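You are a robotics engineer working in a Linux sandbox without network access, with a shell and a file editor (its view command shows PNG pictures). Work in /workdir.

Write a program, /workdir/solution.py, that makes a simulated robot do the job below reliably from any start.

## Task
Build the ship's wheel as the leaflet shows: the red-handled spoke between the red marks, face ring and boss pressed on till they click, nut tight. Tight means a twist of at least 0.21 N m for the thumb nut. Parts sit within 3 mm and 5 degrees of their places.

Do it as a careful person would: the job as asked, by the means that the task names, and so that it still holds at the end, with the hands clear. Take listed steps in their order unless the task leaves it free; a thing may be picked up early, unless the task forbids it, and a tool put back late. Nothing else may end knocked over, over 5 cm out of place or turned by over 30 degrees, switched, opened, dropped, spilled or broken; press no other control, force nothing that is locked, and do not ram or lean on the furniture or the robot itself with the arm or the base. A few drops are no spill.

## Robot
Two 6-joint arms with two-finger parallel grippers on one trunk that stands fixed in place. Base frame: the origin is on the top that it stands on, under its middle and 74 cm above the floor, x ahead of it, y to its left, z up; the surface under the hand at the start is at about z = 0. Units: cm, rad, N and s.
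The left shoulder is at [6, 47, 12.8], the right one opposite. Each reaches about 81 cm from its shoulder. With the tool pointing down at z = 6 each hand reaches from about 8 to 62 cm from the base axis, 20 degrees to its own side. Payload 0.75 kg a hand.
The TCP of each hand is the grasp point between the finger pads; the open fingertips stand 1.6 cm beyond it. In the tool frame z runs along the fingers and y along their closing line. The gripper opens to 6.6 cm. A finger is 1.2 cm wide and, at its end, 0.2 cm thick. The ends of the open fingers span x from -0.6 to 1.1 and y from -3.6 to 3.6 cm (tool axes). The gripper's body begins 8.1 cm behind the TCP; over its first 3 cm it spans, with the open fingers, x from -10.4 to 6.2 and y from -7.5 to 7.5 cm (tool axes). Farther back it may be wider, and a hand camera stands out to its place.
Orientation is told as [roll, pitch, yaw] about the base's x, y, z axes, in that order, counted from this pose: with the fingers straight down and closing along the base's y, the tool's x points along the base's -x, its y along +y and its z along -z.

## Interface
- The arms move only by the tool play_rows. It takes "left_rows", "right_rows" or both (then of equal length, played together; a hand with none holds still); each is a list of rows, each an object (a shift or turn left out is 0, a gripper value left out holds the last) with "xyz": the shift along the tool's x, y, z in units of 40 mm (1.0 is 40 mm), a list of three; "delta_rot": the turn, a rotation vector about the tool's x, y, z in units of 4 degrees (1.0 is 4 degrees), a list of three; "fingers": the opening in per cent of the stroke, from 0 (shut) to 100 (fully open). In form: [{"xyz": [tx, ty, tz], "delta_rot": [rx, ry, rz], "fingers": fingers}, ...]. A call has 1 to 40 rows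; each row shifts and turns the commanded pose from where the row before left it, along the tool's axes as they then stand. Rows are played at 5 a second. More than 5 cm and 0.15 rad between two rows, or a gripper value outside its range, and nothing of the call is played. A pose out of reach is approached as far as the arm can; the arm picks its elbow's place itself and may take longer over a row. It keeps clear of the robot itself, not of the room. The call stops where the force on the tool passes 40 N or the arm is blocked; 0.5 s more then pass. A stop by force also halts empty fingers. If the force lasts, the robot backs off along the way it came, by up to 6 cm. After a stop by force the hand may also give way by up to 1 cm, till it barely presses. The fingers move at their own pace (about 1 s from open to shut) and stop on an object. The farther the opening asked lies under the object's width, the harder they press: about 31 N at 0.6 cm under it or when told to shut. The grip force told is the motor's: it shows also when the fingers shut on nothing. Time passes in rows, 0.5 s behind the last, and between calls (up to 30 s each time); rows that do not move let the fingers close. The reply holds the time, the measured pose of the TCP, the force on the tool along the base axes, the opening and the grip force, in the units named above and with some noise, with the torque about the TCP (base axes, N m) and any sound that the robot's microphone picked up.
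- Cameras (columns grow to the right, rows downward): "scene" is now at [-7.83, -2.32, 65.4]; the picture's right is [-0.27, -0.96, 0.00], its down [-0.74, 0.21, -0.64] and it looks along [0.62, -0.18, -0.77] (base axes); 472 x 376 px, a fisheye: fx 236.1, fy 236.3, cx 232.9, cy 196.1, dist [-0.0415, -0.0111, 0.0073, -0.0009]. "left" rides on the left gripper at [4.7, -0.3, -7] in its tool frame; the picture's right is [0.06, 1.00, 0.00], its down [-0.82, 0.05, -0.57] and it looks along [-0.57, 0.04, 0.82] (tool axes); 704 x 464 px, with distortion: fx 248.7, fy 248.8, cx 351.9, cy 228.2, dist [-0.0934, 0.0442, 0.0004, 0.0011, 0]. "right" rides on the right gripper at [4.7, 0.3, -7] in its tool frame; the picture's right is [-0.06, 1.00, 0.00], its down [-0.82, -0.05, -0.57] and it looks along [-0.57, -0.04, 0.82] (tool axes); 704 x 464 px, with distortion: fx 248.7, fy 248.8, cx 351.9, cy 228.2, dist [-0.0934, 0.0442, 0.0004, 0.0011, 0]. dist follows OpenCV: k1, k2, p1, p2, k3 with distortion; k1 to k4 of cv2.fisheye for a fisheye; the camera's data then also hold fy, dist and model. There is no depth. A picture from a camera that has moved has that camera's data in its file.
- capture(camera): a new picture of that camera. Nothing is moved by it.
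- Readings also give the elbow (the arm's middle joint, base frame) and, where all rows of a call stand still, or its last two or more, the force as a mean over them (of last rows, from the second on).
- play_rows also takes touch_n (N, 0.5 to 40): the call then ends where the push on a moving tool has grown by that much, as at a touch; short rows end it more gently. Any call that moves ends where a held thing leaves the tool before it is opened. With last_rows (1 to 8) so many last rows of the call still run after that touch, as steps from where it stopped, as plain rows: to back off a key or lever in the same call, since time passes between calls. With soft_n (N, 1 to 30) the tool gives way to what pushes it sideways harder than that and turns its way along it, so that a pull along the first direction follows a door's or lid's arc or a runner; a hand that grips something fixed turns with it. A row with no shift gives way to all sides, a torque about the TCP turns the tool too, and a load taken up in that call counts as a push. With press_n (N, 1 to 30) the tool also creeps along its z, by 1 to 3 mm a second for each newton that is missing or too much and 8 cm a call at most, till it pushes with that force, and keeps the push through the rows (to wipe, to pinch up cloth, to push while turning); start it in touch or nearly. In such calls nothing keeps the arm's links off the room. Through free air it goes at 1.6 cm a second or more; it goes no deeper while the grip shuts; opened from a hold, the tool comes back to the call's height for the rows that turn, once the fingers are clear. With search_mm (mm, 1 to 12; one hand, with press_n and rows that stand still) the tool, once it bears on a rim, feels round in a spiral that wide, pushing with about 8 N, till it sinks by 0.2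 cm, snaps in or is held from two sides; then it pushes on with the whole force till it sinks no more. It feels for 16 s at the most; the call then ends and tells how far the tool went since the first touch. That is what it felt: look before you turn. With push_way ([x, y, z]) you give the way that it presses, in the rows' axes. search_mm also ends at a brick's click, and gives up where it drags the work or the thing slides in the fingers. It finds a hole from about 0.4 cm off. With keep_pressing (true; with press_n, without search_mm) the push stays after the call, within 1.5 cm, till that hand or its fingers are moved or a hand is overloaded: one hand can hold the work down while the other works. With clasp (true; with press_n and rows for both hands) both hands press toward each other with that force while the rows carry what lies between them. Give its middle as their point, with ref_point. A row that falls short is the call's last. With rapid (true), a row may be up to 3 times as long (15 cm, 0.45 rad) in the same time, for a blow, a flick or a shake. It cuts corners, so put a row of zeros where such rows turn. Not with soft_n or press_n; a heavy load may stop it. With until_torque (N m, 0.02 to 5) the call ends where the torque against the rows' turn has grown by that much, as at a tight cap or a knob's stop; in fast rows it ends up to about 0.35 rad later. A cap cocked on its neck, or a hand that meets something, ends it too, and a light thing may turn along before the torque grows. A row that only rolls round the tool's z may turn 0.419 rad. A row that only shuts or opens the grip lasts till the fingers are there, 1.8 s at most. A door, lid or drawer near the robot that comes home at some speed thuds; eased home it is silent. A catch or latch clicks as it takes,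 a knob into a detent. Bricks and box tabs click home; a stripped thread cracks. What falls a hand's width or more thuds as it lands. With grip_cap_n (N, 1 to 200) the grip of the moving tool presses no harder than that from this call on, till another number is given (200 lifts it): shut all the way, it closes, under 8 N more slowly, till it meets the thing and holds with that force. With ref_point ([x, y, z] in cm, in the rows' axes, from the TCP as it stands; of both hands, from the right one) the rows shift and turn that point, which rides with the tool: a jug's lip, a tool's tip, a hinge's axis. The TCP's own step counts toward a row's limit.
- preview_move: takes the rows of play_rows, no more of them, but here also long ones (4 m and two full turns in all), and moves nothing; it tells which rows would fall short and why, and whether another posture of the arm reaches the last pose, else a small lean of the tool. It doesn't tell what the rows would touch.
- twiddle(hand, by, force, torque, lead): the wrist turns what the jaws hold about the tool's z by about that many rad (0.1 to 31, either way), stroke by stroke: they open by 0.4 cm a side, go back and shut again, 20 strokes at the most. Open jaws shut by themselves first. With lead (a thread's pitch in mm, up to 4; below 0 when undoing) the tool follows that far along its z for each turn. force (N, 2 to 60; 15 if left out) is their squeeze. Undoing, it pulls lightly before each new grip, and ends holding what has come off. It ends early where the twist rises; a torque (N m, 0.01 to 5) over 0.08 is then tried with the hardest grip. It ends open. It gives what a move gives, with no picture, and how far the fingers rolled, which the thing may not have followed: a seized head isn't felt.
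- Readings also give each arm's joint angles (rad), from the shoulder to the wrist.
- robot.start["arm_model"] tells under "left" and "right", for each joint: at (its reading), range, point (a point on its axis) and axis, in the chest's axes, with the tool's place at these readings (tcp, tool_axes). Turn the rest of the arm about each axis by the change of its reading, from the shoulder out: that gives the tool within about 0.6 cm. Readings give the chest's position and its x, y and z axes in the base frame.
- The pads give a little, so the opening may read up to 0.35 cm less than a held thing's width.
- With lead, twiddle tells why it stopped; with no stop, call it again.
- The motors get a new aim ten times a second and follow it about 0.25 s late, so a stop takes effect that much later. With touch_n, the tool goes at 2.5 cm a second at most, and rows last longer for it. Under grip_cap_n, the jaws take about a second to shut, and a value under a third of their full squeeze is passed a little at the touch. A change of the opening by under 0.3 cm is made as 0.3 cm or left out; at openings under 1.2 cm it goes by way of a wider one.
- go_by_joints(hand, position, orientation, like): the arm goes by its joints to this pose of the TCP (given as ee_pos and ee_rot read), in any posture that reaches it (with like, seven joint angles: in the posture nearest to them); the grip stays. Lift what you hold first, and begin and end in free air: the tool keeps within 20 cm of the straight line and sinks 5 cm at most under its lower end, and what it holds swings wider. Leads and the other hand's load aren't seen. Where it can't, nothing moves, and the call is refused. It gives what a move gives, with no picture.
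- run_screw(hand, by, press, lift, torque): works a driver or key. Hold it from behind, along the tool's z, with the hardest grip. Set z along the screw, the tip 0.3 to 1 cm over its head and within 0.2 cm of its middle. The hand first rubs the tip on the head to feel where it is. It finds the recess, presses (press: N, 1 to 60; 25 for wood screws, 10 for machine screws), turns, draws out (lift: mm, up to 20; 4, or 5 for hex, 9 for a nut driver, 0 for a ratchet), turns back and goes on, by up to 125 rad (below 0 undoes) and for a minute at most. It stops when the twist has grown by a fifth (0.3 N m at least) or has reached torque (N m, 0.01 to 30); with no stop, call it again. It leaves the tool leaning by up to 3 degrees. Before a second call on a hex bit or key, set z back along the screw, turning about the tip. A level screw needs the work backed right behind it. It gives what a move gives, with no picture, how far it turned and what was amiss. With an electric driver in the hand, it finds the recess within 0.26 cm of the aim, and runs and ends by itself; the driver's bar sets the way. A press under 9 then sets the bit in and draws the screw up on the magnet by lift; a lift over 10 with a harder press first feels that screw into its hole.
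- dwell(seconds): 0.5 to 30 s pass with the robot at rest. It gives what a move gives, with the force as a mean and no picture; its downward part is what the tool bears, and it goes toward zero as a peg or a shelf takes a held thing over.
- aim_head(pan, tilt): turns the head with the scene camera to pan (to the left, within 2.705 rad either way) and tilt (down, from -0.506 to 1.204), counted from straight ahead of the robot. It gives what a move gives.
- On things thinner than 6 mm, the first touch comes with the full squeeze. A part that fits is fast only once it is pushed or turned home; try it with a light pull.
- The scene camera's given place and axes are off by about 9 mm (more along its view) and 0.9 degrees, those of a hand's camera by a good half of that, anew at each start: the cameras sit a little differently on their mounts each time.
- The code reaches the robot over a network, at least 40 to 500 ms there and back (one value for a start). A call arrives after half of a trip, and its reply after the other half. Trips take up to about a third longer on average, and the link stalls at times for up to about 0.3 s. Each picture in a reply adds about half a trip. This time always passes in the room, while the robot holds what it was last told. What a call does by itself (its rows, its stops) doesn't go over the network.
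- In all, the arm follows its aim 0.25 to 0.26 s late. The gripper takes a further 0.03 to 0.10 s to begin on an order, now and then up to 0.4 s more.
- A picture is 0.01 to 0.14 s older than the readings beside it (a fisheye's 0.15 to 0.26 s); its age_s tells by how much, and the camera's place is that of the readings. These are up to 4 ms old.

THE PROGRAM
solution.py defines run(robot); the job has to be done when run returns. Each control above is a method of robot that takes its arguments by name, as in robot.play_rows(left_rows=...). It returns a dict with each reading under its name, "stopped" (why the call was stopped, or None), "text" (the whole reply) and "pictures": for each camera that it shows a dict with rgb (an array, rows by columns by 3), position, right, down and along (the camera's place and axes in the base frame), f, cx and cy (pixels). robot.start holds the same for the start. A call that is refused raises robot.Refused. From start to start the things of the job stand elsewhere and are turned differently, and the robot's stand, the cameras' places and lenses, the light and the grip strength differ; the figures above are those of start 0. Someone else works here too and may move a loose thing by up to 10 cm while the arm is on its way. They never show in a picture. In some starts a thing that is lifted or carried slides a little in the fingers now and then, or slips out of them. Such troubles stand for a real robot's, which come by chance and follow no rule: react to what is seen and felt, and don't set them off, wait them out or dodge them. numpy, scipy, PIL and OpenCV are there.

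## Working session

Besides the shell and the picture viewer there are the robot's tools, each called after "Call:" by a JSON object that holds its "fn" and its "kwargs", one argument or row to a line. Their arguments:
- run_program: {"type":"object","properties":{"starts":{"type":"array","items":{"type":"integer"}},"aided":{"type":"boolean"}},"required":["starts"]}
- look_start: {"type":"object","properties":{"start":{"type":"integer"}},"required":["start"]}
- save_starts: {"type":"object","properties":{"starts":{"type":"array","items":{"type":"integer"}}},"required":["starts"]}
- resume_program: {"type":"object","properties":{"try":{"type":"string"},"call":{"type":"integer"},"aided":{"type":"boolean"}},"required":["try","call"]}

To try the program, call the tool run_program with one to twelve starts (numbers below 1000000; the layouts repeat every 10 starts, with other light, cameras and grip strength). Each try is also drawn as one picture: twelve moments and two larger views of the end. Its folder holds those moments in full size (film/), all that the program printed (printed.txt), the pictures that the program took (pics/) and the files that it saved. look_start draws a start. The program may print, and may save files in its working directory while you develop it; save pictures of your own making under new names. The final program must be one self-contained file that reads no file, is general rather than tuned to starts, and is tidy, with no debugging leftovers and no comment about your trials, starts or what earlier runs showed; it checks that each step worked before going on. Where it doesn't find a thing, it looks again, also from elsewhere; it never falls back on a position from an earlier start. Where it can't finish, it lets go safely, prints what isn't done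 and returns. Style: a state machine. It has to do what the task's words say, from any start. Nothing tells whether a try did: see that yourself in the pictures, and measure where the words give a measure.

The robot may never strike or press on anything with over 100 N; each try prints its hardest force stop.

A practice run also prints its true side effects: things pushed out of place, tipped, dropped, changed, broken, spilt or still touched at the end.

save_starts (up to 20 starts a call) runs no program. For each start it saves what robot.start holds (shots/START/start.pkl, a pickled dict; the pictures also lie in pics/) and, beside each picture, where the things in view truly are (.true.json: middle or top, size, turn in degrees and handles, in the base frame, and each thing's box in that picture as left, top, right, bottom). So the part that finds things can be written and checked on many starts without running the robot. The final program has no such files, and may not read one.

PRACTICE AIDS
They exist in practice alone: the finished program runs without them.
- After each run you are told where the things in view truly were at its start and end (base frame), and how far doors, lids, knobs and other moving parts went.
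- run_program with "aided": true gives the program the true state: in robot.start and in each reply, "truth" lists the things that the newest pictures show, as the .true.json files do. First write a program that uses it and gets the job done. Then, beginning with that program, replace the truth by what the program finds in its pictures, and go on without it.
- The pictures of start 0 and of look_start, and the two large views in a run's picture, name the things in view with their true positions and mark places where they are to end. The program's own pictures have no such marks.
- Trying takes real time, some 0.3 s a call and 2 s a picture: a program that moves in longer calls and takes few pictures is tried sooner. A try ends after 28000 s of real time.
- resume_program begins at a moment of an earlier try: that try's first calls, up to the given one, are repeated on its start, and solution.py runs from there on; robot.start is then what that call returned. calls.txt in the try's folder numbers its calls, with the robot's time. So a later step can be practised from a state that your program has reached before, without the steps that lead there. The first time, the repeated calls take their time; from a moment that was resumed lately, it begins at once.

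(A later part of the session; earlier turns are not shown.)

Call:
{"fn": "run_program", "kwargs": {
  "starts": [110,111,112,113,114,115,116,117,118,119],
  "aided": true
}}

```text
start 110: the program ran to its end; ended at 1067 s after 874 calls; force stops 0; side effects: none; picture: runs/039_start110/film.png
truly, at the start (base frame, cm): wheel back middle [21.1, -0.9, 3.1], turned 152.0 degrees; red handled spoke middle [30.1, 30.9, 2.3], turned -87.0 degrees; spoke middle [30.3, 27.1, 2.3], turned -87.0 degrees; spoke middle [30.5, 23.3, 2.3], turned -87.0 degrees; spoke middle [29.2, 49.8, 2.3], turned -87.0 degrees; spoke middle [29.4, 46.0, 2.3], turned -87.0 degrees; spoke middle [29.5, 42.3, 2.3], turned -87.0 degrees; spoke middle [29.7, 38.5, 2.3], turned -87.0 degrees; spoke middle [29.9, 34.7, 2.3], turned -87.0 degrees; hub plate middle [28.6, -31.7, 1.4], turned -88.0 degrees; face ring middle [27.1, -30.9, 2.2], turned 16.0 degrees; thumb nut middle [33.8, -47.0, 1.4], turned -88.0 degrees; red boss middle [24.9, -49.0, 1.8], turned 179.0 degrees; leaflet middle [55.0, -2.3, 13.3], turned -91.0 degrees; wheel parts board middle [29.3, 36.6, 1.3], turned -87.0 degrees; wheel parts board middle [28.8, -35.7, 0.8], turned -88.0 degrees
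truly, at the end (base frame, cm): wheel back middle [21.1, -1.0, 3.1], turned 152.0 degrees; red handled spoke middle [17.3, -7.8, 2.6], turned 152.0 degrees; spoke middle [13.5, -3.3, 2.6], turned 107.0 degrees; spoke middle [14.2, 2.8, 2.6], turned 61.0 degrees; spoke middle [28.0, -4.8, 2.6], turned -118.0 degrees; spoke middle [23.4, -8.6, 2.6], turned -163.0 degrees; spoke middle [28.6, 1.3, 2.6], turned -73.0 degrees; spoke middle [24.9, 6.0, 2.6], turned -29.0 degrees; spoke middle [18.9, 6.6, 2.6], turned 16.0 degrees; hub plate middle [21.1, -1.1, 3.9], turned -115.0 degrees; face ring middle [21.1, -1.0, 4.0], turned -29.0 degrees; thumb nut middle [21.1, -1.0, 4.8], turned -100.0 degrees; red boss middle [21.1, -1.0, 6.3], turned -179.0 degrees; wheel parts board middle [28.8, -35.7, 0.8], turned -88.0 degrees; wheel parts board middle [29.3, 36.5, 1.3], turned -87.0 degrees; leaflet middle [55.0, -2.3, 13.3], turned -91.0 degrees
truly, parts that move: left small pail handle turns from 0 (shut) to 266 (open) degrees: -0 at the start, -0 to -0 on the way, -0 at the end
The wheel is built.

start 111: the program ran to its end; ended at 1471 s after 885 calls; force stops 0; side effects: none; picture: runs/039_start111/film.png
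truly, at the start (base frame, cm): wheel back middle [24.8, 1.0, 3.1], turned 76.0 degrees; red handled spoke middle [37.0, 30.9, 2.3], turned -91.0 degrees; spoke middle [37.0, 27.1, 2.3], turned -91.0 degrees; spoke middle [36.9, 23.3, 2.3], turned -91.0 degrees; spoke middle [37.4, 49.9, 2.3], turned -91.0 degrees; spoke middle [37.3, 46.1, 2.3], turned -91.0 degrees; spoke middle [37.3, 42.3, 2.3], turned -91.0 degrees; spoke middle [37.2, 38.5, 2.3], turned -91.0 degrees; spoke middle [37.1, 34.7, 2.3], turned -91.0 degrees; hub plate middle [31.7, -29.7, 1.4], turned -92.0 degrees; face ring middle [31.7, -29.7, 2.2], turned -92.0 degrees; thumb nut middle [35.6, -46.4, 1.4], turned 76.0 degrees; red boss middle [28.2, -45.6, 1.8], turned -32.0 degrees; wheel parts board middle [31.6, -33.7, 0.8], turned -92.0 degrees; leaflet middle [58.9, -8.4, 13.3], turned -86.0 degrees; wheel parts board middle [36.6, 36.7, 1.3], turned -91.0 degrees
truly, at the end (base frame, cm): wheel back middle [24.6, 0.7, 3.1], turned 76.0 degrees; red handled spoke middle [17.0, 2.5, 2.6], turned 77.0 degrees; spoke middle [31.3, 4.8, 2.6], turned -58.0 degrees; spoke middle [20.6, 7.4, 2.6], turned 32.0 degrees; spoke middle [26.6, 8.3, 2.6], turned -14.0 degrees; spoke middle [22.8, -6.9, 2.6], turned 166.0 degrees; spoke middle [17.9, -3.4, 2.6], turned 121.0 degrees; spoke middle [28.7, -6.1, 2.6], turned -149.0 degrees; spoke middle [32.3, -1.2, 2.6], turned -103.0 degrees; hub plate middle [24.6, 0.6, 3.9], turned -134.0 degrees; face ring middle [24.6, 0.7, 4.0], turned -104.0 degrees; thumb nut middle [24.6, 0.7, 4.8], turned 64.0 degrees; red boss middle [24.6, 0.7, 6.3], turned -14.0 degrees; wheel parts board middle [31.6, -33.7, 0.8], turned -92.0 degrees; wheel parts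 board middle [36.6, 36.7, 1.3], turned -91.0 degrees; leaflet middle [58.9, -8.4, 13.3], turned -86.0 degrees
truly, parts that move: left small pail handle turns from 0 (shut) to 266 (open) degrees: -0 at the start, -0 to -0 on the way, -0 at the end
The wheel is built.

start 112: the program ran to its end; ended at 1104 s after 905 calls; force stops 0; side effects: none; picture: runs/039_start112/film.png
truly, at the start (base frame, cm): wheel back middle [29.7, 1.7, 3.1], turned -31.0 degrees; red handled spoke middle [35.9, 30.9, 2.3], turned -93.0 degrees; spoke middle [35.7, 27.1, 2.3], turned -93.0 degrees; spoke middle [35.5, 23.3, 2.3], turned -93.0 degrees; spoke middle [36.9, 49.9, 2.3], turned -93.0 degrees; spoke middle [36.7, 46.1, 2.3], turned -93.0 degrees; spoke middle [36.5, 42.3, 2.3], turned -93.0 degrees; spoke middle [36.3, 38.5, 2.3], turned -93.0 degrees; spoke middle [36.1, 34.7, 2.3], turned -93.0 degrees; hub plate middle [29.5, -29.3, 1.4], turned -76.0 degrees; face ring middle [29.5, -29.3, 2.2], turned -76.0 degrees; thumb nut middle [37.7, -43.3, 1.4], turned -76.0 degrees; red boss middle [29.0, -45.5, 1.8], turned -76.0 degrees; wheel parts board middle [30.5, -33.2, 0.8], turned -76.0 degrees; wheel parts board middle [35.6, 36.7, 1.3], turned -93.0 degrees; leaflet middle [60.4, 3.5, 13.3], turned -91.0 degrees
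truly, at the end (base frame, cm): wheel back middle [29.7, 1.6, 3.1], turned -31.0 degrees; red handled spoke middle [33.7, 8.4, 2.6], turned -31.0 degrees; spoke middle [36.4, -2.5, 2.6], turned -121.0 degrees; spoke middle [37.2, 3.6, 2.6], turned -76.0 degrees; spoke middle [25.5, -5.1, 2.6], turned 149.0 degrees; spoke middle [22.9, 5.6, 2.6], turned 59.0 degrees; spoke middle [27.8, 9.3, 2.6], turned 14.0 degrees; spoke middle [22.0, -0.3, 2.6], turned 104.0 degrees; spoke middle [31.6, -5.9, 2.6], turned -166.0 degrees; hub plate middle [29.7, 1.7, 3.9], turned -80.0 degrees; face ring middle [29.7, 1.6, 4.0], turned -121.0 degrees; thumb nut middle [29.7, 1.6, 4.8], turned -90.0 degrees; red boss middle [29.7, 1.6, 6.3], turned -76.0 degrees; wheel parts board middle [30.5, -33.2, 0.8], turned -76.0 degrees; wheel parts board middle [35.7, 36.7, 1.3], turned -93.0 degrees; leaflet middle [60.4, 3.5, 13.3], turned -91.0 degrees
truly, parts that move: left small pail handle turns from 0 (shut) to 266 (open) degrees: -0 at the start, -0 to -0 on the way, -0 at the end
The wheel is built.

start 113: the program ran to its end; ended at 1117 s after 915 calls; force stops 0; side effects: none; picture: runs/039_start113/film.png
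truly, at the start (base frame, cm): wheel back middle [24.2, 0.2, 3.1], turned 138.0 degrees; red handled spoke middle [34.7, 27.6, 2.3], turned -81.0 degrees; spoke middle [35.2, 23.8, 2.3], turned -81.0 degrees; spoke middle [35.8, 20.0, 2.3], turned -81.0 degrees; spoke middle [31.8, 46.3, 2.3], turned -81.0 degrees; spoke middle [32.4, 42.6, 2.3], turned -81.0 degrees; spoke middle [33.0, 38.8, 2.3], turned -81.0 degrees; spoke middle [33.5, 35.1, 2.3], turned -81.0 degrees; spoke middle [34.1, 31.3, 2.3], turned -81.0 degrees; hub plate middle [20.1, -49.1, 1.4], turned 93.0 degrees; face ring middle [30.7, -27.6, 2.2], turned 91.0 degrees; thumb nut middle [35.2, -46.1, 1.4], turned -92.0 degrees; red boss middle [26.2, -45.8, 1.8], turned -92.0 degrees; wheel parts board middle [31.1, -34.5, 0.8], turned -92.0 degrees; leaflet middle [61.2, 8.3, 13.3], turned -91.0 degrees; wheel parts board middle [33.3, 33.2, 1.3], turned -81.0 degrees
truly, at the end (base frame, cm): wheel back middle [24.2, 0.0, 3.1], turned 139.0 degrees; red handled spoke middle [19.0, -5.8, 2.6], turned 139.0 degrees; spoke middle [18.3, 5.3, 2.6], turned 48.0 degrees; spoke middle [16.3, -0.5, 2.6], turned 94.0 degrees; spoke middle [24.6, -7.8, 2.6], turned -176.0 degrees; spoke middle [30.1, -5.1, 2.6], turned -131.0 degrees; spoke middle [32.0, 0.5, 2.6], turned -86.0 degrees; spoke middle [29.3, 5.9, 2.6], turned -42.0 degrees; spoke middle [23.7, 7.9, 2.6], turned 3.0 degrees; hub plate middle [24.2, 0.0, 3.9], turned 112.0 degrees; face ring middle [24.2, 0.0, 4.0], turned 49.0 degrees; thumb nut middle [24.2, 0.0, 4.8], turned -101.0 degrees; red boss middle [24.2, 0.0, 6.3], turned -73.0 degrees; wheel parts board middle [31.1, -34.5, 0.8], turned -92.0 degrees; wheel parts board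 middle [33.3, 33.1, 1.3], turned -81.0 degrees; leaflet middle [61.2, 8.3, 13.3], turned -91.0 degrees
truly, parts that move: left small pail handle turns from 0 (shut) to 266 (open) degrees: -0 at the start, -0 to -0 on the way, -0 at the end
The wheel is built.

start 114: the program ran to its end; ended at 1985 s after 1629 calls; force stops 0; side effects: none; picture: runs/039_start114/film.png
truly, at the start (base frame, cm): wheel back middle [25.2, 8.2, 3.1], turned 86.0 degrees; red handled spoke middle [30.3, 31.1, 2.3], turned -90.0 degrees; spoke middle [30.3, 27.3, 2.3], turned -90.0 degrees; spoke middle [30.3, 23.5, 2.3], turned -90.0 degrees; spoke middle [30.4, 50.1, 2.3], turned -90.0 degrees; spoke middle [30.4, 46.3, 2.3], turned -90.0 degrees; spoke middle [30.4, 42.5, 2.3], turned -90.0 degrees; spoke middle [30.3, 38.7, 2.3], turned -90.0 degrees; spoke middle [30.3, 34.9, 2.3], turned -90.0 degrees; hub plate middle [32.1, -21.4, 1.4], turned -82.0 degrees; face ring middle [32.1, -21.4, 2.2], turned -82.0 degrees; thumb nut middle [39.6, -38.9, 1.4], turned 140.0 degrees; red boss middle [32.0, -38.7, 1.8], turned 98.0 degrees; wheel parts board middle [32.7, -25.3, 0.8], turned -82.0 degrees; wheel parts board middle [29.8, 36.9, 1.3], turned -90.0 degrees; leaflet middle [60.3, 5.8, 13.3], turned -93.0 degrees
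truly, at the end (base frame, cm): wheel back middle [23.0, 12.6, 4.1], turned 96.0 degrees; red handled spoke middle [15.2, 12.0, 3.5], turned 95.0 degrees; spoke middle [16.9, 17.7, 4.3], turned 51.0 degrees; spoke middle [22.3, 20.4, 4.7], turned 7.0 degrees; spoke middle [29.1, 7.6, 3.1], turned -131.0 degrees; spoke middle [18.0, 6.7, 2.9], turned 139.0 degrees; spoke middle [23.7, 4.9, 2.7], turned -177.0 degrees; spoke middle [30.7, 13.4, 3.8], turned -84.0 degrees; spoke middle [28.0, 18.7, 4.5], turned -38.0 degrees; hub plate middle [22.9, 12.6, 4.9], turned -76.0 degrees; face ring middle [23.0, 12.5, 5.0], turned -85.0 degrees; thumb nut middle [23.0, 12.4, 5.9], turned 120.0 degrees; red boss middle [23.0, 12.2, 7.3], turned 172.0 degrees; wheel parts board middle [29.8, 36.9, 1.3], turned -90.0 degrees; wheel parts board middle [32.7, -25.3, 0.8], turned -81.0 degrees; leaflet middle [60.3, 5.8, 13.3], turned -93.0 degrees
Setback with the boss: it doesn't click.
Setback with the boss: the wheel is not where it was.
Setback with the boss: the wheel is not where it was.
Setback with the boss: the wheel is not where it was.
Setback with the boss: the wheel is not where it was.
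Setback with the boss: the wheel is not where it was.
Setback with the boss: the wheel is not where it was.
Setback with the boss: the wheel is not where it was.
Setback with the boss: the wheel is not where it was.
Setback with the boss: the wheel is not where it was.
Setback with the boss: the wheel is not where it was.
Setback with the boss: the wheel is not where it was.
Not done: boss.

start 115: the program ran to its end; ended at 1307 s after 946 calls; force stops 0; side effects: none; picture: runs/039_start115/film.png
truly, at the start (base frame, cm): wheel back middle [29.9, -0.3, 3.1], turned 161.0 degrees; red handled spoke middle [35.7, 29.0, 2.3], turned -98.0 degrees; spoke middle [35.2, 25.3, 2.3], turned -98.0 degrees; spoke middle [34.7, 21.5, 2.3], turned -98.0 degrees; spoke middle [38.2, 47.9, 2.3], turned -98.0 degrees; spoke middle [37.7, 44.1, 2.3], turned -98.0 degrees; spoke middle [37.2, 40.3, 2.3], turned -98.0 degrees; spoke middle [36.7, 36.6, 2.3], turned -98.0 degrees; spoke middle [36.2, 32.8, 2.3], turned -98.0 degrees; hub plate middle [41.1, -17.8, 1.2], turned 7.0 degrees; face ring middle [28.1, -32.5, 2.2], turned -178.0 degrees; thumb nut middle [34.6, -45.0, 1.4], turned -86.0 degrees; red boss middle [25.6, -45.6, 1.8], turned -86.0 degrees; wheel parts board middle [29.4, -33.8, 0.8], turned -86.0 degrees; wheel parts board middle [35.9, 34.9, 1.3], turned -98.0 degrees; leaflet middle [61.0, 1.5, 13.3], turned -90.0 degrees
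truly, at the end (base frame, cm): wheel back middle [29.8, -0.4, 3.1], turned 161.0 degrees; red handled spoke middle [27.3, -7.9, 2.6], turned 161.0 degrees; spoke middle [26.3, 6.7, 2.6], turned 26.0 degrees; spoke middle [22.4, 2.1, 2.6], turned 71.0 degrees; spoke middle [33.3, -7.4, 2.6], turned -154.0 degrees; spoke middle [37.4, -3.1, 2.6], turned -109.0 degrees; spoke middle [36.9, 3.0, 2.6], turned -64.0 degrees; spoke middle [32.4, 7.0, 2.6], turned -19.0 degrees; spoke middle [22.8, -3.9, 2.6], turned 116.0 degrees; hub plate middle [29.9, -0.4, 3.9], turned -105.0 degrees; face ring middle [29.8, -0.4, 4.0], turned 161.0 degrees; thumb nut middle [29.8, -0.4, 4.8], turned -102.0 degrees; red boss middle [29.8, -0.4, 6.3], turned -74.0 degrees; wheel parts board middle [29.4, -33.8, 0.8], turned -86.0 degrees; wheel parts board middle [35.9, 34.8, 1.3], turned -98.0 degrees
truly, parts that move: left small pail handle turns from 0 (shut) to 266 (open) degrees: -0 at the start, -0 to -0 on the way, -0 at the end
The wheel is built.

start 116: the program ran to its end; ended at 1290 s after 933 calls; force stops 0; side effects: none; picture: runs/039_start116/film.png
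truly, at the start (base frame, cm): wheel back middle [34.9, 1.8, 3.1], turned 157.0 degrees; red handled spoke middle [32.9, 30.3, 2.3], turned -89.0 degrees; spoke middle [32.9, 26.5, 2.3], turned -89.0 degrees; spoke middle [33.0, 22.7, 2.3], turned -89.0 degrees; spoke middle [32.7, 49.3, 2.3], turned -89.0 degrees; spoke middle [32.7, 45.5, 2.3], turned -89.0 degrees; spoke middle [32.8, 41.7, 2.3], turned -89.0 degrees; spoke middle [32.8, 37.9, 2.3], turned -89.0 degrees; spoke middle [32.9, 34.1, 2.3], turned -89.0 degrees; hub plate middle [31.0, -31.2, 1.4], turned -94.0 degrees; face ring middle [29.9, -28.4, 2.2], turned 170.0 degrees; thumb nut middle [34.5, -46.9, 1.4], turned -94.0 degrees; red boss middle [25.5, -46.3, 1.8], turned -94.0 degrees; leaflet middle [59.5, -1.5, 13.3], turned -90.0 degrees; wheel parts board middle [30.8, -35.1, 0.8], turned -94.0 degrees; wheel parts board middle [32.3, 36.1, 1.3], turned -89.0 degrees
truly, at the end (base frame, cm): wheel back middle [34.7, 1.7, 3.1], turned 156.0 degrees; red handled spoke middle [31.5, -5.5, 2.6], turned 156.0 degrees; spoke middle [27.5, 4.9, 2.6], turned 66.0 degrees; spoke middle [31.8, 9.1, 2.6], turned 21.0 degrees; spoke middle [42.0, 4.5, 2.6], turned -69.0 degrees; spoke middle [37.4, -5.7, 2.6], turned -159.0 degrees; spoke middle [41.8, -1.4, 2.6], turned -114.0 degrees; spoke middle [37.8, 9.0, 2.6], turned -24.0 degrees; spoke middle [27.4, -1.1, 2.6], turned 111.0 degrees; hub plate middle [34.7, 1.7, 3.9], turned -58.0 degrees; face ring middle [34.7, 1.7, 4.0], turned 156.0 degrees; thumb nut middle [34.7, 1.7, 4.8], turned -92.0 degrees; red boss middle [34.7, 1.7, 6.3], turned -58.0 degrees; wheel parts board middle [30.8, -35.1, 0.8], turned -94.0 degrees; wheel parts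 board middle [32.3, 36.0, 1.3], turned -89.0 degrees
truly, parts that move: left small pail handle turns from 0 (shut) to 266 (open) degrees: -0 at the start, -0 to -0 on the way, -0 at the end
The wheel is built.

start 117: the program ran to its end; ended at 1114 s after 898 calls; force stops 0; side effects: none; picture: runs/039_start117/film.png
truly, at the start (base frame, cm): wheel back middle [26.4, 1.5, 3.1], turned -19.0 degrees; red handled spoke middle [27.7, 32.4, 2.3], turned -98.0 degrees; spoke middle [27.2, 28.6, 2.3], turned -98.0 degrees; spoke middle [26.6, 24.9, 2.3], turned -98.0 degrees; spoke middle [30.4, 51.2, 2.3], turned -98.0 degrees; spoke middle [29.9, 47.4, 2.3], turned -98.0 degrees; spoke middle [29.3, 43.7, 2.3], turned -98.0 degrees; spoke middle [28.8, 39.9, 2.3], turned -98.0 degrees; spoke middle [28.3, 36.1, 2.3], turned -98.0 degrees; hub plate middle [23.7, -44.7, 1.4], turned 66.0 degrees; face ring middle [34.3, -27.2, 2.2], turned -87.0 degrees; thumb nut middle [39.7, -42.4, 1.4], turned -87.0 degrees; red boss middle [32.1, -41.2, 1.8], turned -132.0 degrees; wheel parts board middle [34.6, -31.2, 0.8], turned -87.0 degrees; leaflet middle [60.1, 1.2, 13.3], turned -91.0 degrees; wheel parts board middle [28.0, 38.2, 1.3], turned -98.0 degrees
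truly, at the end (base frame, cm): wheel back middle [26.4, 1.4, 3.1], turned -19.0 degrees; red handled spoke middle [28.9, 9.0, 2.6], turned -19.0 degrees; spoke middle [33.9, -1.2, 2.6], turned -109.0 degrees; spoke middle [33.4, 5.0, 2.6], turned -64.0 degrees; spoke middle [24.0, -6.0, 2.6], turned 161.0 degrees; spoke middle [18.9, 3.9, 2.6], turned 71.0 degrees; spoke middle [19.3, -2.1, 2.6], turned 117.0 degrees; spoke middle [23.0, 8.5, 2.6], turned 26.0 degrees; spoke middle [29.9, -5.6, 2.6], turned -154.0 degrees; hub plate middle [26.4, 1.4, 3.9], turned 77.0 degrees; face ring middle [26.4, 1.4, 4.0], turned -19.0 degrees; thumb nut middle [26.4, 1.4, 4.8], turned -156.0 degrees; red boss middle [26.4, 1.4, 6.3], turned -121.0 degrees; wheel parts board middle [28.0, 38.1, 1.3], turned -98.0 degrees; wheel parts board middle [34.6, -31.2, 0.8], turned -87.0 degrees
truly, parts that move: left small pail handle turns from 0 (shut) to 266 (open) degrees: -0 at the start, -0 to -0 on the way, -0 at the end
Setback with the thumb nut: it is not where it was.
The wheel is built.

start 118: the program ran to its end; ended at 1208 s after 976 calls; force stops 0; side effects: none; picture: runs/039_start118/film.png
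truly, at the start (base frame, cm): wheel back middle [32.4, 2.8, 3.1], turned -35.0 degrees; red handled spoke middle [30.0, 30.1, 2.3], turned -100.0 degrees; spoke middle [29.4, 26.3, 2.3], turned -100.0 degrees; spoke middle [28.7, 22.6, 2.3], turned -100.0 degrees; spoke middle [33.3, 48.8, 2.3], turned -100.0 degrees; spoke middle [32.7, 45.0, 2.3], turned -100.0 degrees; spoke middle [32.0, 41.3, 2.3], turned -100.0 degrees; spoke middle [31.3, 37.5, 2.3], turned -100.0 degrees; spoke middle [30.7, 33.8, 2.3], turned -100.0 degrees; hub plate middle [30.9, -33.2, 1.4], turned -88.0 degrees; face ring middle [30.1, -28.7, 2.2], turned 74.0 degrees; thumb nut middle [35.9, -48.6, 1.4], turned -88.0 degrees; red boss middle [26.3, -47.2, 1.8], turned -174.0 degrees; leaflet middle [59.4, 2.6, 13.3], turned -94.0 degrees; wheel parts board middle [30.5, 35.9, 1.3], turned -100.0 degrees; wheel parts board middle [31.0, -37.2, 0.8], turned -88.0 degrees
truly, at the end (base frame, cm): wheel back middle [32.3, 2.9, 3.1], turned -35.0 degrees; red handled spoke middle [36.8, 9.3, 2.6], turned -35.0 degrees; spoke middle [33.5, -4.9, 2.6], turned -170.0 degrees; spoke middle [39.9, 4.2, 2.6], turned -80.0 degrees; spoke middle [24.5, 1.6, 2.6], turned 100.0 degrees; spoke middle [31.0, 10.7, 2.6], turned 10.0 degrees; spoke middle [25.9, 7.4, 2.6], turned 55.0 degrees; spoke middle [27.8, -3.5, 2.6], turned 145.0 degrees; spoke middle [38.7, -1.7, 2.6], turned -125.0 degrees; hub plate middle [32.2, 2.9, 3.9], turned -90.0 degrees; face ring middle [32.3, 2.9, 4.0], turned 145.0 degrees; thumb nut middle [32.3, 2.9, 4.8], turned -59.0 degrees; red boss middle [32.3, 2.9, 6.3], turned -117.0 degrees; wheel parts board middle [31.0, -37.2, 0.8], turned -88.0 degrees;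 wheel parts board middle [30.5, 35.9, 1.3], turned -100.0 degrees; leaflet middle [59.4, 2.6, 13.3], turned -94.0 degrees
truly, parts that move: left small pail handle turns from 0 (shut) to 266 (open) degrees: -0 at the start, -0 to -0 on the way, -0 at the end
Setback with the face ring: a move was stopped: stopped in row 1 (right hand): the held thing left the tool; the commanded pose is now the measured one.
The wheel is built.

start 119: the program ran to its end; ended at 1350 s after 938 calls; force stops 0; side effects: none; picture: runs/039_start119/film.png
truly, at the start (base frame, cm): wheel back middle [25.5, 0.2, 3.1], turned 33.0 degrees; red handled spoke middle [29.8, 32.6, 2.3], turned -102.0 degrees; spoke middle [29.0, 28.8, 2.3], turned -102.0 degrees; spoke middle [28.2, 25.1, 2.3], turned -102.0 degrees; spoke middle [33.7, 51.1, 2.3], turned -102.0 degrees; spoke middle [32.9, 47.4, 2.3], turned -102.0 degrees; spoke middle [32.2, 43.7, 2.3], turned -102.0 degrees; spoke middle [31.4, 40.0, 2.3], turned -102.0 degrees; spoke middle [30.6, 36.3, 2.3], turned -102.0 degrees; hub plate middle [29.2, -32.1, 1.4], turned -89.0 degrees; face ring middle [28.7, -33.0, 2.2], turned -3.0 degrees; thumb nut middle [34.0, -47.6, 1.4], turned -89.0 degrees; red boss middle [25.0, -47.7, 1.8], turned -89.0 degrees; leaflet middle [59.9, 7.2, 13.3], turned -87.0 degrees; wheel parts board middle [29.3, -36.1, 0.8], turned -89.0 degrees; wheel parts board middle [30.4, 38.3, 1.3], turned -102.0 degrees
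truly, at the end (base frame, cm): wheel back middle [25.5, 0.1, 3.1], turned 33.0 degrees; red handled spoke middle [21.2, 6.7, 2.6], turned 33.0 degrees; spoke middle [33.2, -1.5, 2.6], turned -102.0 degrees; spoke middle [32.0, 4.3, 2.6], turned -57.0 degrees; spoke middle [27.1, 7.7, 2.6], turned -12.0 degrees; spoke middle [17.8, 1.7, 2.6], turned 78.0 degrees; spoke middle [18.8, -4.2, 2.6], turned 123.0 degrees; spoke middle [23.9, -7.5, 2.6], turned 168.0 degrees; spoke middle [29.8, -6.5, 2.6], turned -147.0 degrees; hub plate middle [25.5, 0.1, 3.9], turned -82.0 degrees; face ring middle [25.5, 0.1, 4.0], turned -57.0 degrees; red boss middle [25.5, 0.1, 6.3], turned -85.0 degrees; wheel parts board middle [29.3, -36.1, 0.8], turned -89.0 degrees; wheel parts board middle [30.4, 38.3, 1.3], turned -102.0 degrees; leaflet middle [59.9, 7.2, 13.3], turned -87.0 degrees
truly, parts that move: left small pail handle turns from 0 (shut) to 266 (open) degrees: -0 at the start, -0 to -0 on the way, -0 at the end
The wheel is built.
```

```bash
cd /workdir && grep -n "== find_part boss" runs/039_start114/log.txt | head -2; awk '/== find_part boss/{f=1} f' runs/039_start114/log.txt | cut -c1-260 | head -70
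```

```text
431:[857 1056 v114] == find_part boss 1 left
482:[959 1188 v124] == find_part boss 1 right
[857 1056 v114] == find_part boss 1 left
[870 1074 v115] found [(1.0, [32.4, -38.4, 0.2])]
[870 1074 v115] == plan_grasp boss 1 right
[870 1074 v115] grasp right 0.603 [ 0.172  0.099 -0.98 ] 0.0
[870 1074 v115] == approach boss 1 right
[877 1084 v116] lying 0.203 64 [ 32.201 -39.807  -1.339] [ -9.1 -11.4 -15.5  -0.    0.    0. ]
[877 1084 v116]   about [(1.0, [42.3, -35.2, 0.6]), (1.0, [42.4, -35.2, 0.5])]
[877 1084 v116] == plan_grasp boss 1 right
[877 1084 v116] grasp right 0.733 [ 0.199  0.    -0.98 ] 0.0
[877 1084 v116] == approach boss 1 right
[887 1100 v117] lying 0.906 64 [ 41.732 -35.394   0.685] [ 5.7  1.8  1.3  0.  -0.  -0. ]
[890 1102 v118] lying 0.938 64 [ 41.739 -35.375   0.645] [-0.1 -0.2 -0.4 -0.  -0.  -0. ]
[890 1102 v118] == grip boss 1 right
[899 1111 v118] gripped 2.43 [ 0.6  0.  -0.1  0.4 -0.1  0.1]
[901 1113 v118] == carry boss 1 right
[908 1122 v118] == line_up boss 1 right
[909 1122 v119]   slid? 0.459 1.0 [-1.8  0.2  3.8 -0.  -0.  -0. ]
[909 1122 v119] held 1.0 38 [-0.5  0.1  4.4  0.4 -0.1  0.1]
[909 1122 v119] wheel 0.797 497 [ 1.8 -2.8 -0.5 -0.2 -0.1  0. ] T[25.0, 8.4, 3.1] 86/0
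[909 1122 v119]   off [-1.2  2.2 52.8  0.4  0.   0. ] T[0.1, -0.3, 11.5] 159/0
[913 1127 v120] held 1.0 38 [-0.5  0.2  4.3  0.4 -0.1  0.1]
[913 1127 v120] wheel 0.775 431 [-0.2  0.1  0.9  0.  -0.2  0.1] T[25.0, 8.4, 3.1] 86/0
[913 1127 v120]   off [ 1.  -0.3 10.9  0.   0.2  0. ] T[-0.1, 0.0, 7.3] 159/0
[916 1130 v121] held 1.0 38 [-0.5  0.2  4.4  0.4 -0.1  0.1]
[916 1130 v121] wheel 0.772 438 [-0.3  0.1 -1.2  0.1  0.2 -0. ] T[25.0, 8.4, 3.1] 86/0
[916 1130 v121]   off [ 0.4  0.6 13.4  0.1 -0.4  0. ] T[-0.1, -0.1, 7.6] 159/0
[916 1130 v121] == lower boss 1 right
[920 1134 v122] held 1.0 38 [-0.3  0.2  4.1  0.4 -0.1  0.1]
[920 1134 v122] wheel 0.721 416 [-0.1 -0.3  0.8 -0.  -0.   0.1] T[25.0, 8.4, 3.1] 86/0
[920 1134 v122]   off [-0.2 -0.   0.2 -0.   0.   0. ] T[0.0, 0.0, 6.3] 159/0
[920 1134 v122] == press_held_boss boss 1 right
[921 1137 v122] press 6 False [(array([24.799,  8.396,  7.245]), [-1.1, -3.9, 10.0])]
[922 1139 v122] press 11 False [(array([24.799,  8.386,  7.245]), [1.3, 6.3, 17.2])]
[923 1141 v122] press 16 False [(array([24.799,  8.386,  7.234]), [2.4, 8.6, 21.2])]
[924 1143 v122] == release boss 1 right
[929 1148 v122] == check boss 1 right
[930 1148 v123] wheel 0.792 519 [ 0.4  0.1 -1.4  0.4  0.4 -0.2] T[25.0, 8.4, 3.1] 86/0
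[930 1148 v123] in place? boss 1.0 64 [-0.   0.6 -1.7  0.   0.   0. ] T[0.0, 0.0, 6.3] 159/0
[930 1148 v123] == fasten boss 1 right
[930 1148 v123] == press_loose_boss boss 1 right
[940 1164 v123] press 8 False [(array([24.858,  8.6  ,  8.861]), [0.4, 2.7, 14.9])]
[941 1167 v123] press 14 False [(array([24.859,  8.6  ,  8.862]), [1.1, 3.8, 17.6])]
[942 1169 v123] press 20 False [(array([24.869,  8.59 ,  8.862]), [-1.2, -0.8, 17.1])]
[943 1171 v123] press 26 False [(array([24.87 ,  8.589,  8.853]), [0.4, 1.5, 25.1])]
[946 1175 v123] !! TROUBLE it doesn't click
[947 1175 v123]    truth [([25.0, 8.4, 3.1], 86.0, 0), ([25.0, 8.4, 6.3], 159.0, 0)]
[947 1175 v123] == recover boss 1 right
[951 1179 v123] == survey boss 1 right
[959 1188 v124] wheel 0.75 691 [-0.1 -0.   1.6 -0.1 -0.3  0.2] T[25.0, 8.4, 3.1] 86/0
[959 1188 v124] in place? boss 1.0 64 [-0.8 -1.5 -5.  -0.  -0.   0. ] T[0.0, 0.0, 6.3] 159/0
[959 1188 v124] == fasten boss 1 right
[959 1188 v124] == find_part boss 1 right
[969 1202 v125] found [(0.89, [26.2, 8.9, 4.6])]
[969 1202 v125] == plan_grasp boss 1 left
[969 1202 v125] grasp left 0.02 [ 0.  0. -1.] 0.0
[969 1202 v125] == approach boss 1 left
[975 1210 v126] lying 0.984 64 [26.067  8.824  5.242] [ 0.4 -1.2  6.9  0.   0.   0. ]
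[975 1210 v126] == grip boss 1 left
[983 1218 v126] gripped 2.5 [ 0.6  0.   1.2  0.1 -0.  -0. ]
[985 1220 v126] == carry boss 1 left
[991 1226 v126] == line_up boss 1 left
[992 1226 v127]   slid? 0.833 0.9 [-0.3  0.1  0.7 -0.   0.  -0. ]
[992 1226 v127] held 0.925 40 [ 0.2  0.1  3.   0.1 -0.  -0. ]
[992 1226 v127] wheel 0.292 431 [  -3.4   -6.4   -2.3    1.    -3.  -115. ] T[24.7, 8.9, 6.7] 82/2
[992 1226 v127] !! TROUBLE the wheel is not where it was
[993 1226 v127]    truth [([24.8, 8.7, 6.9], 82.0, 1), ([24.8, 8.7, 10.2], 155.0, 1)]
[993 1226 v127] == recover boss 1 left
[1008 1245 v127] == find_wheel boss 1 left
[1017 1254 v127] == survey boss 1 left
[1023 1261 v128] wheel 0.652 669 [-17.   -0.8   0.6  -0.    0.1   0.1] T[24.8, 8.8, 3.1] 86/0
```

View /workdir/runs/039_start114/film.png

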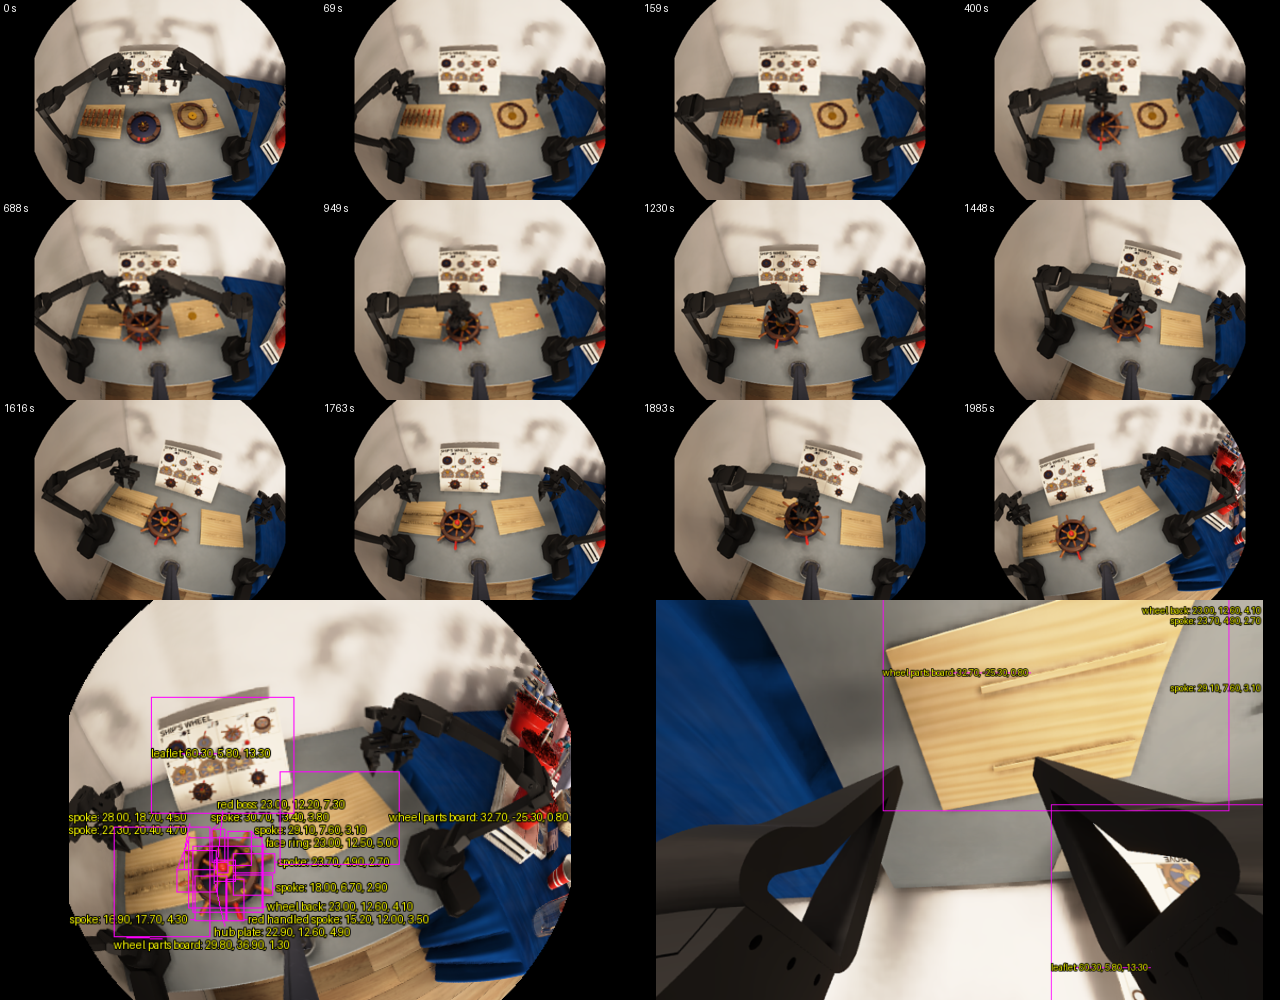

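```bash
cd /workdir && sed -n '913,946p' runs/039_start114/mycalls.txt | cut -c1-250; grep -n ">>" runs/039_start114/log.txt | cut -c1-200 | head -30; sed -n '1,3p' runs/039_start114/calls.txt | cut -c1-300; grep -n -i "click\|snap\|heard" runs/039_start114/calls.txt | head
```

```text
913 1126.9 capture {'camera': 'right'} 
914 1128.6 go_by_joints {'hand': 'right'} [25.05, 7.85, 8.4] F [-2.5, -4.9, -2.1] M [0.05, -0.07, -0.02] 2.43 29.7 
915 1129.5 go_by_joints {'hand': 'right'} [25.1, 7.74, 8.4] F [1.0, 4.2, -2.7] M [0.18, -0.11, -0.01] 2.43 30.3 
916 1129.5 capture {'camera': 'right'} 
917 1131.7 go_by_joints {'hand': 'right'} [25.04, 7.75, 8.08] F [-0.7, -3.4, 0.5] M [0.09, -0.05, 0.03] 2.43 29.5 
918 1132.6 go_by_joints {'hand': 'right'} [25.21, 7.76, 7.81] F [2.0, 6.6, 1.2] M [-0.16, 0.01, 0.01] 2.43 30.5 
919 1133.5 go_by_joints {'hand': 'right'} [25.16, 7.84, 7.2] F [1.4, 6.5, 12.5] M [-0.21, 0.15, 0.01] 2.43 30.0 
920 1133.5 capture {'camera': 'right'} 
921 1136.8 play_rows {'right_rows': 8} [25.14, 7.81, 7.13] F [-1.1, -3.9, 10.0] M [0.1, 0.13, -0.03] 2.43 29.8 
922 1139.0 play_rows {'right_rows': 8} [25.14, 7.8, 7.13] F [1.3, 6.3, 17.2] M [-0.1, 0.13, -0.04] 2.43 30.3 
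923 1141.3 play_rows {'right_rows': 8} [25.14, 7.8, 7.12] F [2.4, 8.6, 21.2] M [-0.09, 0.0, -0.04] 2.43 29.9 
924 1142.9 play_rows {'right_rows': 5} [25.13, 7.81, 7.11] F [2.2, 5.9, -1.3] M [-0.17, 0.11, 0.01] 2.43 30.2 
925 1143.8 go_by_joints {'hand': 'right'} [25.13, 7.81, 7.11] F [1.1, 5.6, -0.9] M [-0.17, 0.06, 0.01] 2.43 30.3 
926 1145.0 play_rows {'right_rows': 2} [25.13, 7.81, 7.12] F [1.7, 4.7, -0.2] M [0.0, 0.01, -0.03] 3.94 0.1 
927 1145.9 go_by_joints {'hand': 'right'} [25.15, 7.81, 7.39] F [-0.4, -0.4, -4.8] M [0.19, -0.08, -0.02] 3.94 0.0 
928 1146.8 go_by_joints {'hand': 'right'} [25.13, 7.82, 9.33] F [0.2, -2.7, -3.5] M [0.14, -0.08, 0.04] 3.94 0.1 
929 1147.8 go_by_joints {'hand': 'right'} [25.13, 7.81, 11.06] F [-3.9, -9.0, -3.6] M [0.16, -0.12, -0.01] 3.94 0.0 
930 1147.8 capture {'camera': 'right'} 
931 1150.6 play_rows {'right_rows': 2} [25.22, 7.79, 11.24] F [-1.4, -9.2, -3.3] M [0.19, 0.0, 0.04] 0.0 21.8 
932 1151.4 go_by_joints {'hand': 'right'} [25.22, 7.8, 11.26] F [1.4, 5.7, 1.5] M [-0.15, 0.1, -0.01] 0.0 21.4 
933 1156.6 play_rows {'right_rows': 22} [25.12, 8.19, 9.99] F [3.6, 13.2, 0.7] M [-0.22, 0.04, 0.03] 0.0 22.1 
934 1157.5 go_by_joints {'hand': 'right'} [25.16, 8.19, 10.07] F [2.1, 5.1, -1.2] M [0.14, -0.1, 0.02] 0.0 21.9 
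935 1158.5 go_by_joints {'hand': 'right'} [25.22, 8.11, 10.26] F [3.7, 12.4, 0.5] M [-0.23, 0.02, 0.01] 0.0 21.6 
936 1159.4 go_by_joints {'hand': 'right'} [25.3, 7.98, 9.85] F [-1.3, -4.2, 0.3] M [0.15, -0.02, -0.03] 0.0 21.9 
937 1160.3 go_by_joints {'hand': 'right'} [25.25, 8.06, 9.57] F [1.4, 3.5, 2.4] M [-0.22, 0.03, -0.04] 0.0 21.9 
938 1161.2 go_by_joints {'hand': 'right'} [25.21, 8.06, 9.12] F [2.0, 7.9, 1.5] M [-0.16, 0.13, 0.01] 0.0 21.8 
939 1162.0 go_by_joints {'hand': 'right'} [25.12, 8.06, 8.66] F [-0.4, 2.0, 7.5] M [-0.24, 0.14, -0.03] 0.0 22.0 
940 1164.3 play_rows {'right_rows': 8} [25.12, 8.05, 8.63] F [0.4, 2.7, 14.9] M [-0.23, 0.0, -0.03] 0.0 21.6 
941 1166.7 play_rows {'right_rows': 8} [25.12, 8.05, 8.63] F [1.1, 3.8, 17.6] M [-0.06, 0.03, -0.04] 0.0 21.3 
942 1168.9 play_rows {'right_rows': 8} [25.13, 8.04, 8.63] F [-1.2, -0.8, 17.1] M [0.31, -0.12, 0.0] 0.0 21.6 
943 1171.2 play_rows {'right_rows': 8} [25.13, 8.04, 8.62] F [0.4, 1.5, 25.1] M [0.17, 0.03, -0.01] 0.0 21.8 
944 1172.8 play_rows {'right_rows': 5} [25.11, 8.05, 8.65] F [0.5, 1.3, 0.9] M [-0.16, 0.03, 0.0] 0.0 22.2 
945 1173.8 go_by_joints {'hand': 'right'} [25.09, 8.07, 8.96] F [0.1, 0.2, -3.9] M [0.07, -0.07, -0.01] 0.0 21.8 
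946 1174.7 go_by_joints {'hand': 'right'} [25.1, 8.05, 11.54] F [-1.8, -1.2, -4.4] M [0.18, -0.07, 0.03] 0.0 22.1 
331:[627 726 v87]    >> play_rows {'heard': 'snap'}
419:[843 1037 v113]    >> play_rows {'stopped': 'stopped in row 23 (left hand): the torque grew by the amount asked; the commanded pose is now the measured one', 'stopped in row 23 (left hand)': 'the 
1 0.9 s go_by_joints
2 3.0 s play_rows
3 3.9 s go_by_joints
```

```bash
cd /workdir && for s in 110 111 112 113 115 116 117 118 119; do echo == $s; awk '/== lower boss/{f=1} f' runs/039_start$s/log.txt | grep -E "==|press|>>|off" | cut -c1-170; done
```

```text
== 110
[854 1042 v111] == lower boss 1 right
[858 1045 v112]   off [ 0.4  0.2  0.4 -0.  -0.2  0. ] T[0.0, 0.0, 6.4] -179/0
[858 1045 v112] == press_held_boss boss 1 right
[859 1049 v112]    >> play_rows {'heard': 'snap'}
[859 1049 v112] press 6 True [(array([21.497, -0.443,  7.297]), [-0.8, -2.8, 8.6])]
[860 1051 v112] press 11 True [(array([21.507, -0.452,  7.297]), [1.0, 4.4, 16.9])]
[861 1053 v112] == release boss 1 right
[866 1057 v112] == check boss 1 right
[867 1057 v113] == fasten boss 1 right
[867 1057 v113] == finish boss 1 right
== 111
[865 1435 v113] == lower boss 1 right
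[869 1441 v114]   off [-0.3 -0.3  0.7 -0.2  0.1  0. ] T[0.1, 0.0, 6.4] -14/0
[869 1441 v114] == press_held_boss boss 1 right
[870 1446 v114]    >> play_rows {'heard': 'snap'}
[870 1446 v114] press 6 True [(array([25.276,  1.129,  7.252]), [-2.1, -5.6, 5.9])]
[871 1449 v114] press 11 True [(array([25.266,  1.119,  7.242]), [3.3, 5.0, 19.5])]
[872 1451 v114] == release boss 1 right
[877 1458 v114] == check boss 1 right
[878 1458 v115] == fasten boss 1 right
[878 1458 v115] == finish boss 1 right
== 112
[884 1072 v112] == lower boss 1 right
[888 1077 v113]   off [-0.6 -0.1  0.9  0.1  0.2  0. ] T[0.0, -0.1, 6.4] -76/0
[888 1077 v113] == press_held_boss boss 1 right
[889 1082 v113] press 6 False [(array([30.077,  2.072,  7.204]), [-3.8, -8.6, 6.4])]
[890 1084 v113]    >> play_rows {'heard': 'snap'}
[890 1084 v113] press 11 True [(array([30.077,  2.092,  7.134]), [-1.2, -3.7, 13.2])]
[891 1086 v113] press 16 True [(array([30.077,  2.082,  7.135]), [4.7, 8.2, 23.2])]
[892 1088 v113] == release boss 1 right
[897 1094 v113] == check boss 1 right
[898 1094 v114] == fasten boss 1 right
[898 1094 v114] == finish boss 1 right
== 113
[895 1091 v114] == lower boss 1 right
[899 1095 v115]   off [ 0.  -0.3  0.6 -0.2  0.2  0. ] T[0.0, 0.1, 6.4] -73/1
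[899 1095 v115] == press_held_boss boss 1 right
[900 1098 v115]    >> play_rows {'heard': 'snap'}
[900 1098 v115] press 6 True [(array([24.858, -0.012,  7.043]), [-1.0, -1.8, 10.7])]
[901 1100 v115] press 11 True [(array([24.858, -0.002,  7.043]), [-1.5, -3.8, 13.8])]
[902 1102 v115] == release boss 1 right
[907 1107 v115] == check boss 1 right
[908 1107 v116] == fasten boss 1 right
[908 1107 v116] == finish boss 1 right
== 115
[926 1278 v122] == lower boss 1 right
[930 1282 v123]   off [ 0.  -0.1  0.9  0.1  0.   0. ] T[0.1, 0.0, 6.4] -74/0
[930 1282 v123] == press_held_boss boss 1 right
[931 1286 v123]    >> play_rows {'heard': 'snap'}
[931 1286 v123] press 6 True [(array([29.61 , -0.034,  7.103]), [1.1, 1.9, 12.6])]
[932 1289 v123] press 11 True [(array([29.611, -0.034,  7.104]), [-2.3, -4.0, 12.9])]
[933 1291 v123] == release boss 1 right
[938 1296 v123] == check boss 1 right
[939 1296 v124] == fasten boss 1 right
[939 1296 v124] == finish boss 1 right
== 116
[915 1263 v113] == lower boss 1 right
[919 1268 v114]   off [-0.1 -0.1  1.   0.   0.1  0. ] T[0.0, 0.0, 6.4] -58/0
[919 1268 v114] == press_held_boss boss 1 right
[920 1271 v114]    >> play_rows {'heard': 'snap'}
[920 1271 v114] press 6 True [(array([35.056,  0.956,  7.395]), [-4.0, -8.5, 5.7])]
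[921 1274 v114] press 11 True [(array([35.057,  0.956,  7.377]), [1.8, 3.9, 15.9])]
[922 1276 v114] == release boss 1 right
[927 1281 v114] == check boss 1 right
[928 1281 v115] == fasten boss 1 right
[928 1281 v115] == finish boss 1 right
== 117
[877 1084 v110] == lower boss 1 right
[881 1089 v111]   off [-0.2  0.1  0.6 -0.   0.2  0. ] T[0.0, 0.0, 6.4] -121/0
[881 1089 v111] == press_held_boss boss 1 right
[882 1092 v111] press 6 False [(array([27.503,  1.387,  7.222]), [0.0, 1.3, 11.2])]
[883 1095 v111]    >> play_rows {'heard': 'snap'}
[883 1095 v111] press 11 True [(array([27.442,  1.357,  7.148]), [-2.2, -4.3, 15.6])]
[884 1097 v111] press 16 True [(array([27.442,  1.347,  7.138]), [1.8, 4.7, 22.6])]
[885 1099 v111] == release boss 1 right
[890 1104 v111] == check boss 1 right
[891 1104 v112] == fasten boss 1 right
[891 1104 v112] == finish boss 1 right
== 118
[955 1181 v122] == lower boss 1 right
[959 1184 v123]   off [-0.   0.1  1.3  0.  -0.2  0. ] T[-0.1, 0.0, 6.4] -117/1
[959 1184 v123] == press_held_boss boss 1 right
[960 1187 v123] press 6 False [(array([32.541,  3.165,  7.327]), [-1.8, -3.3, 9.5])]
[961 1189 v123]    >> play_rows {'heard': 'snap'}
[961 1189 v123] press 11 True [(array([32.551,  3.125,  7.257]), [2.1, 4.4, 18.9])]
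[962 1191 v123] press 16 True [(array([32.551,  3.125,  7.248]), [3.3, 8.5, 23.2])]
[963 1193 v123] == release boss 1 right
[968 1198 v123] == check boss 1 right
[969 1198 v124] == fasten boss 1 right
[969 1198 v124] == finish boss 1 right
== 119
[918 1320 v121] == lower boss 1 right
[922 1325 v122]   off [0.5 0.1 0.5 0.1 0.1 0. ] T[0.0, 0.0, 6.4] -85/0
[922 1325 v122] == press_held_boss boss 1 right
[923 1329 v122]    >> play_rows {'heard': 'snap'}
[923 1329 v122] press 6 True [(array([25.111,  0.186,  7.165]), [-1.4, -4.4, 3.6])]
[924 1331 v122] press 11 True [(array([25.112,  0.186,  7.154]), [-1.1, -2.6, 11.4])]
[925 1333 v122] == release boss 1 right
[930 1339 v122] == check boss 1 right
[931 1339 v123] == fasten boss 1 right
[931 1339 v123] == finish boss 1 right
```

```bash
cd /workdir && cat runs/*/log.txt | grep -E ">> " | grep -E "heard" | sed -E 's/^\[[^]]*\] *//' | cut -c1-80 | sort | uniq -c | sort -rn | head -20; sed -n '915,923p' runs/039_start114/calls.txt; cp solution.py tmp/sol_full.py; cat > solution.py <<'EOF'
import numpy as np
def run(robot):
    print({k: v for k, v in robot.start.items() if k not in ('pictures', 'truth', 'arm_model')})
    r = robot.capture(camera='right'); print('CAPTURE', {k: v for k, v in r.items() if k not in ('pictures', 'truth')})
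    r = robot.dwell(seconds=1); print('DWELL', r['text'])
EOF
```

```text
    131 >> play_rows {'heard': 'snap'}
      6 >> play_rows {'heard': 'thud'}
      5 >> go_by_joints {'heard': 'snap'}
      2 >> play_rows {'heard': 'snap', 'stops so far': 1}
      1 >> play_rows {'heard': 'snap', 'stops so far': '2, the hardest at 40 N'}
915 1129.5 s go_by_joints
916 1129.6 s capture
917 1131.7 s go_by_joints
918 1132.6 s go_by_joints
919 1133.5 s go_by_joints
920 1133.6 s capture
921 1136.8 s play_rows
922 1139.0 s play_rows
923 1141.3 s play_rows
```

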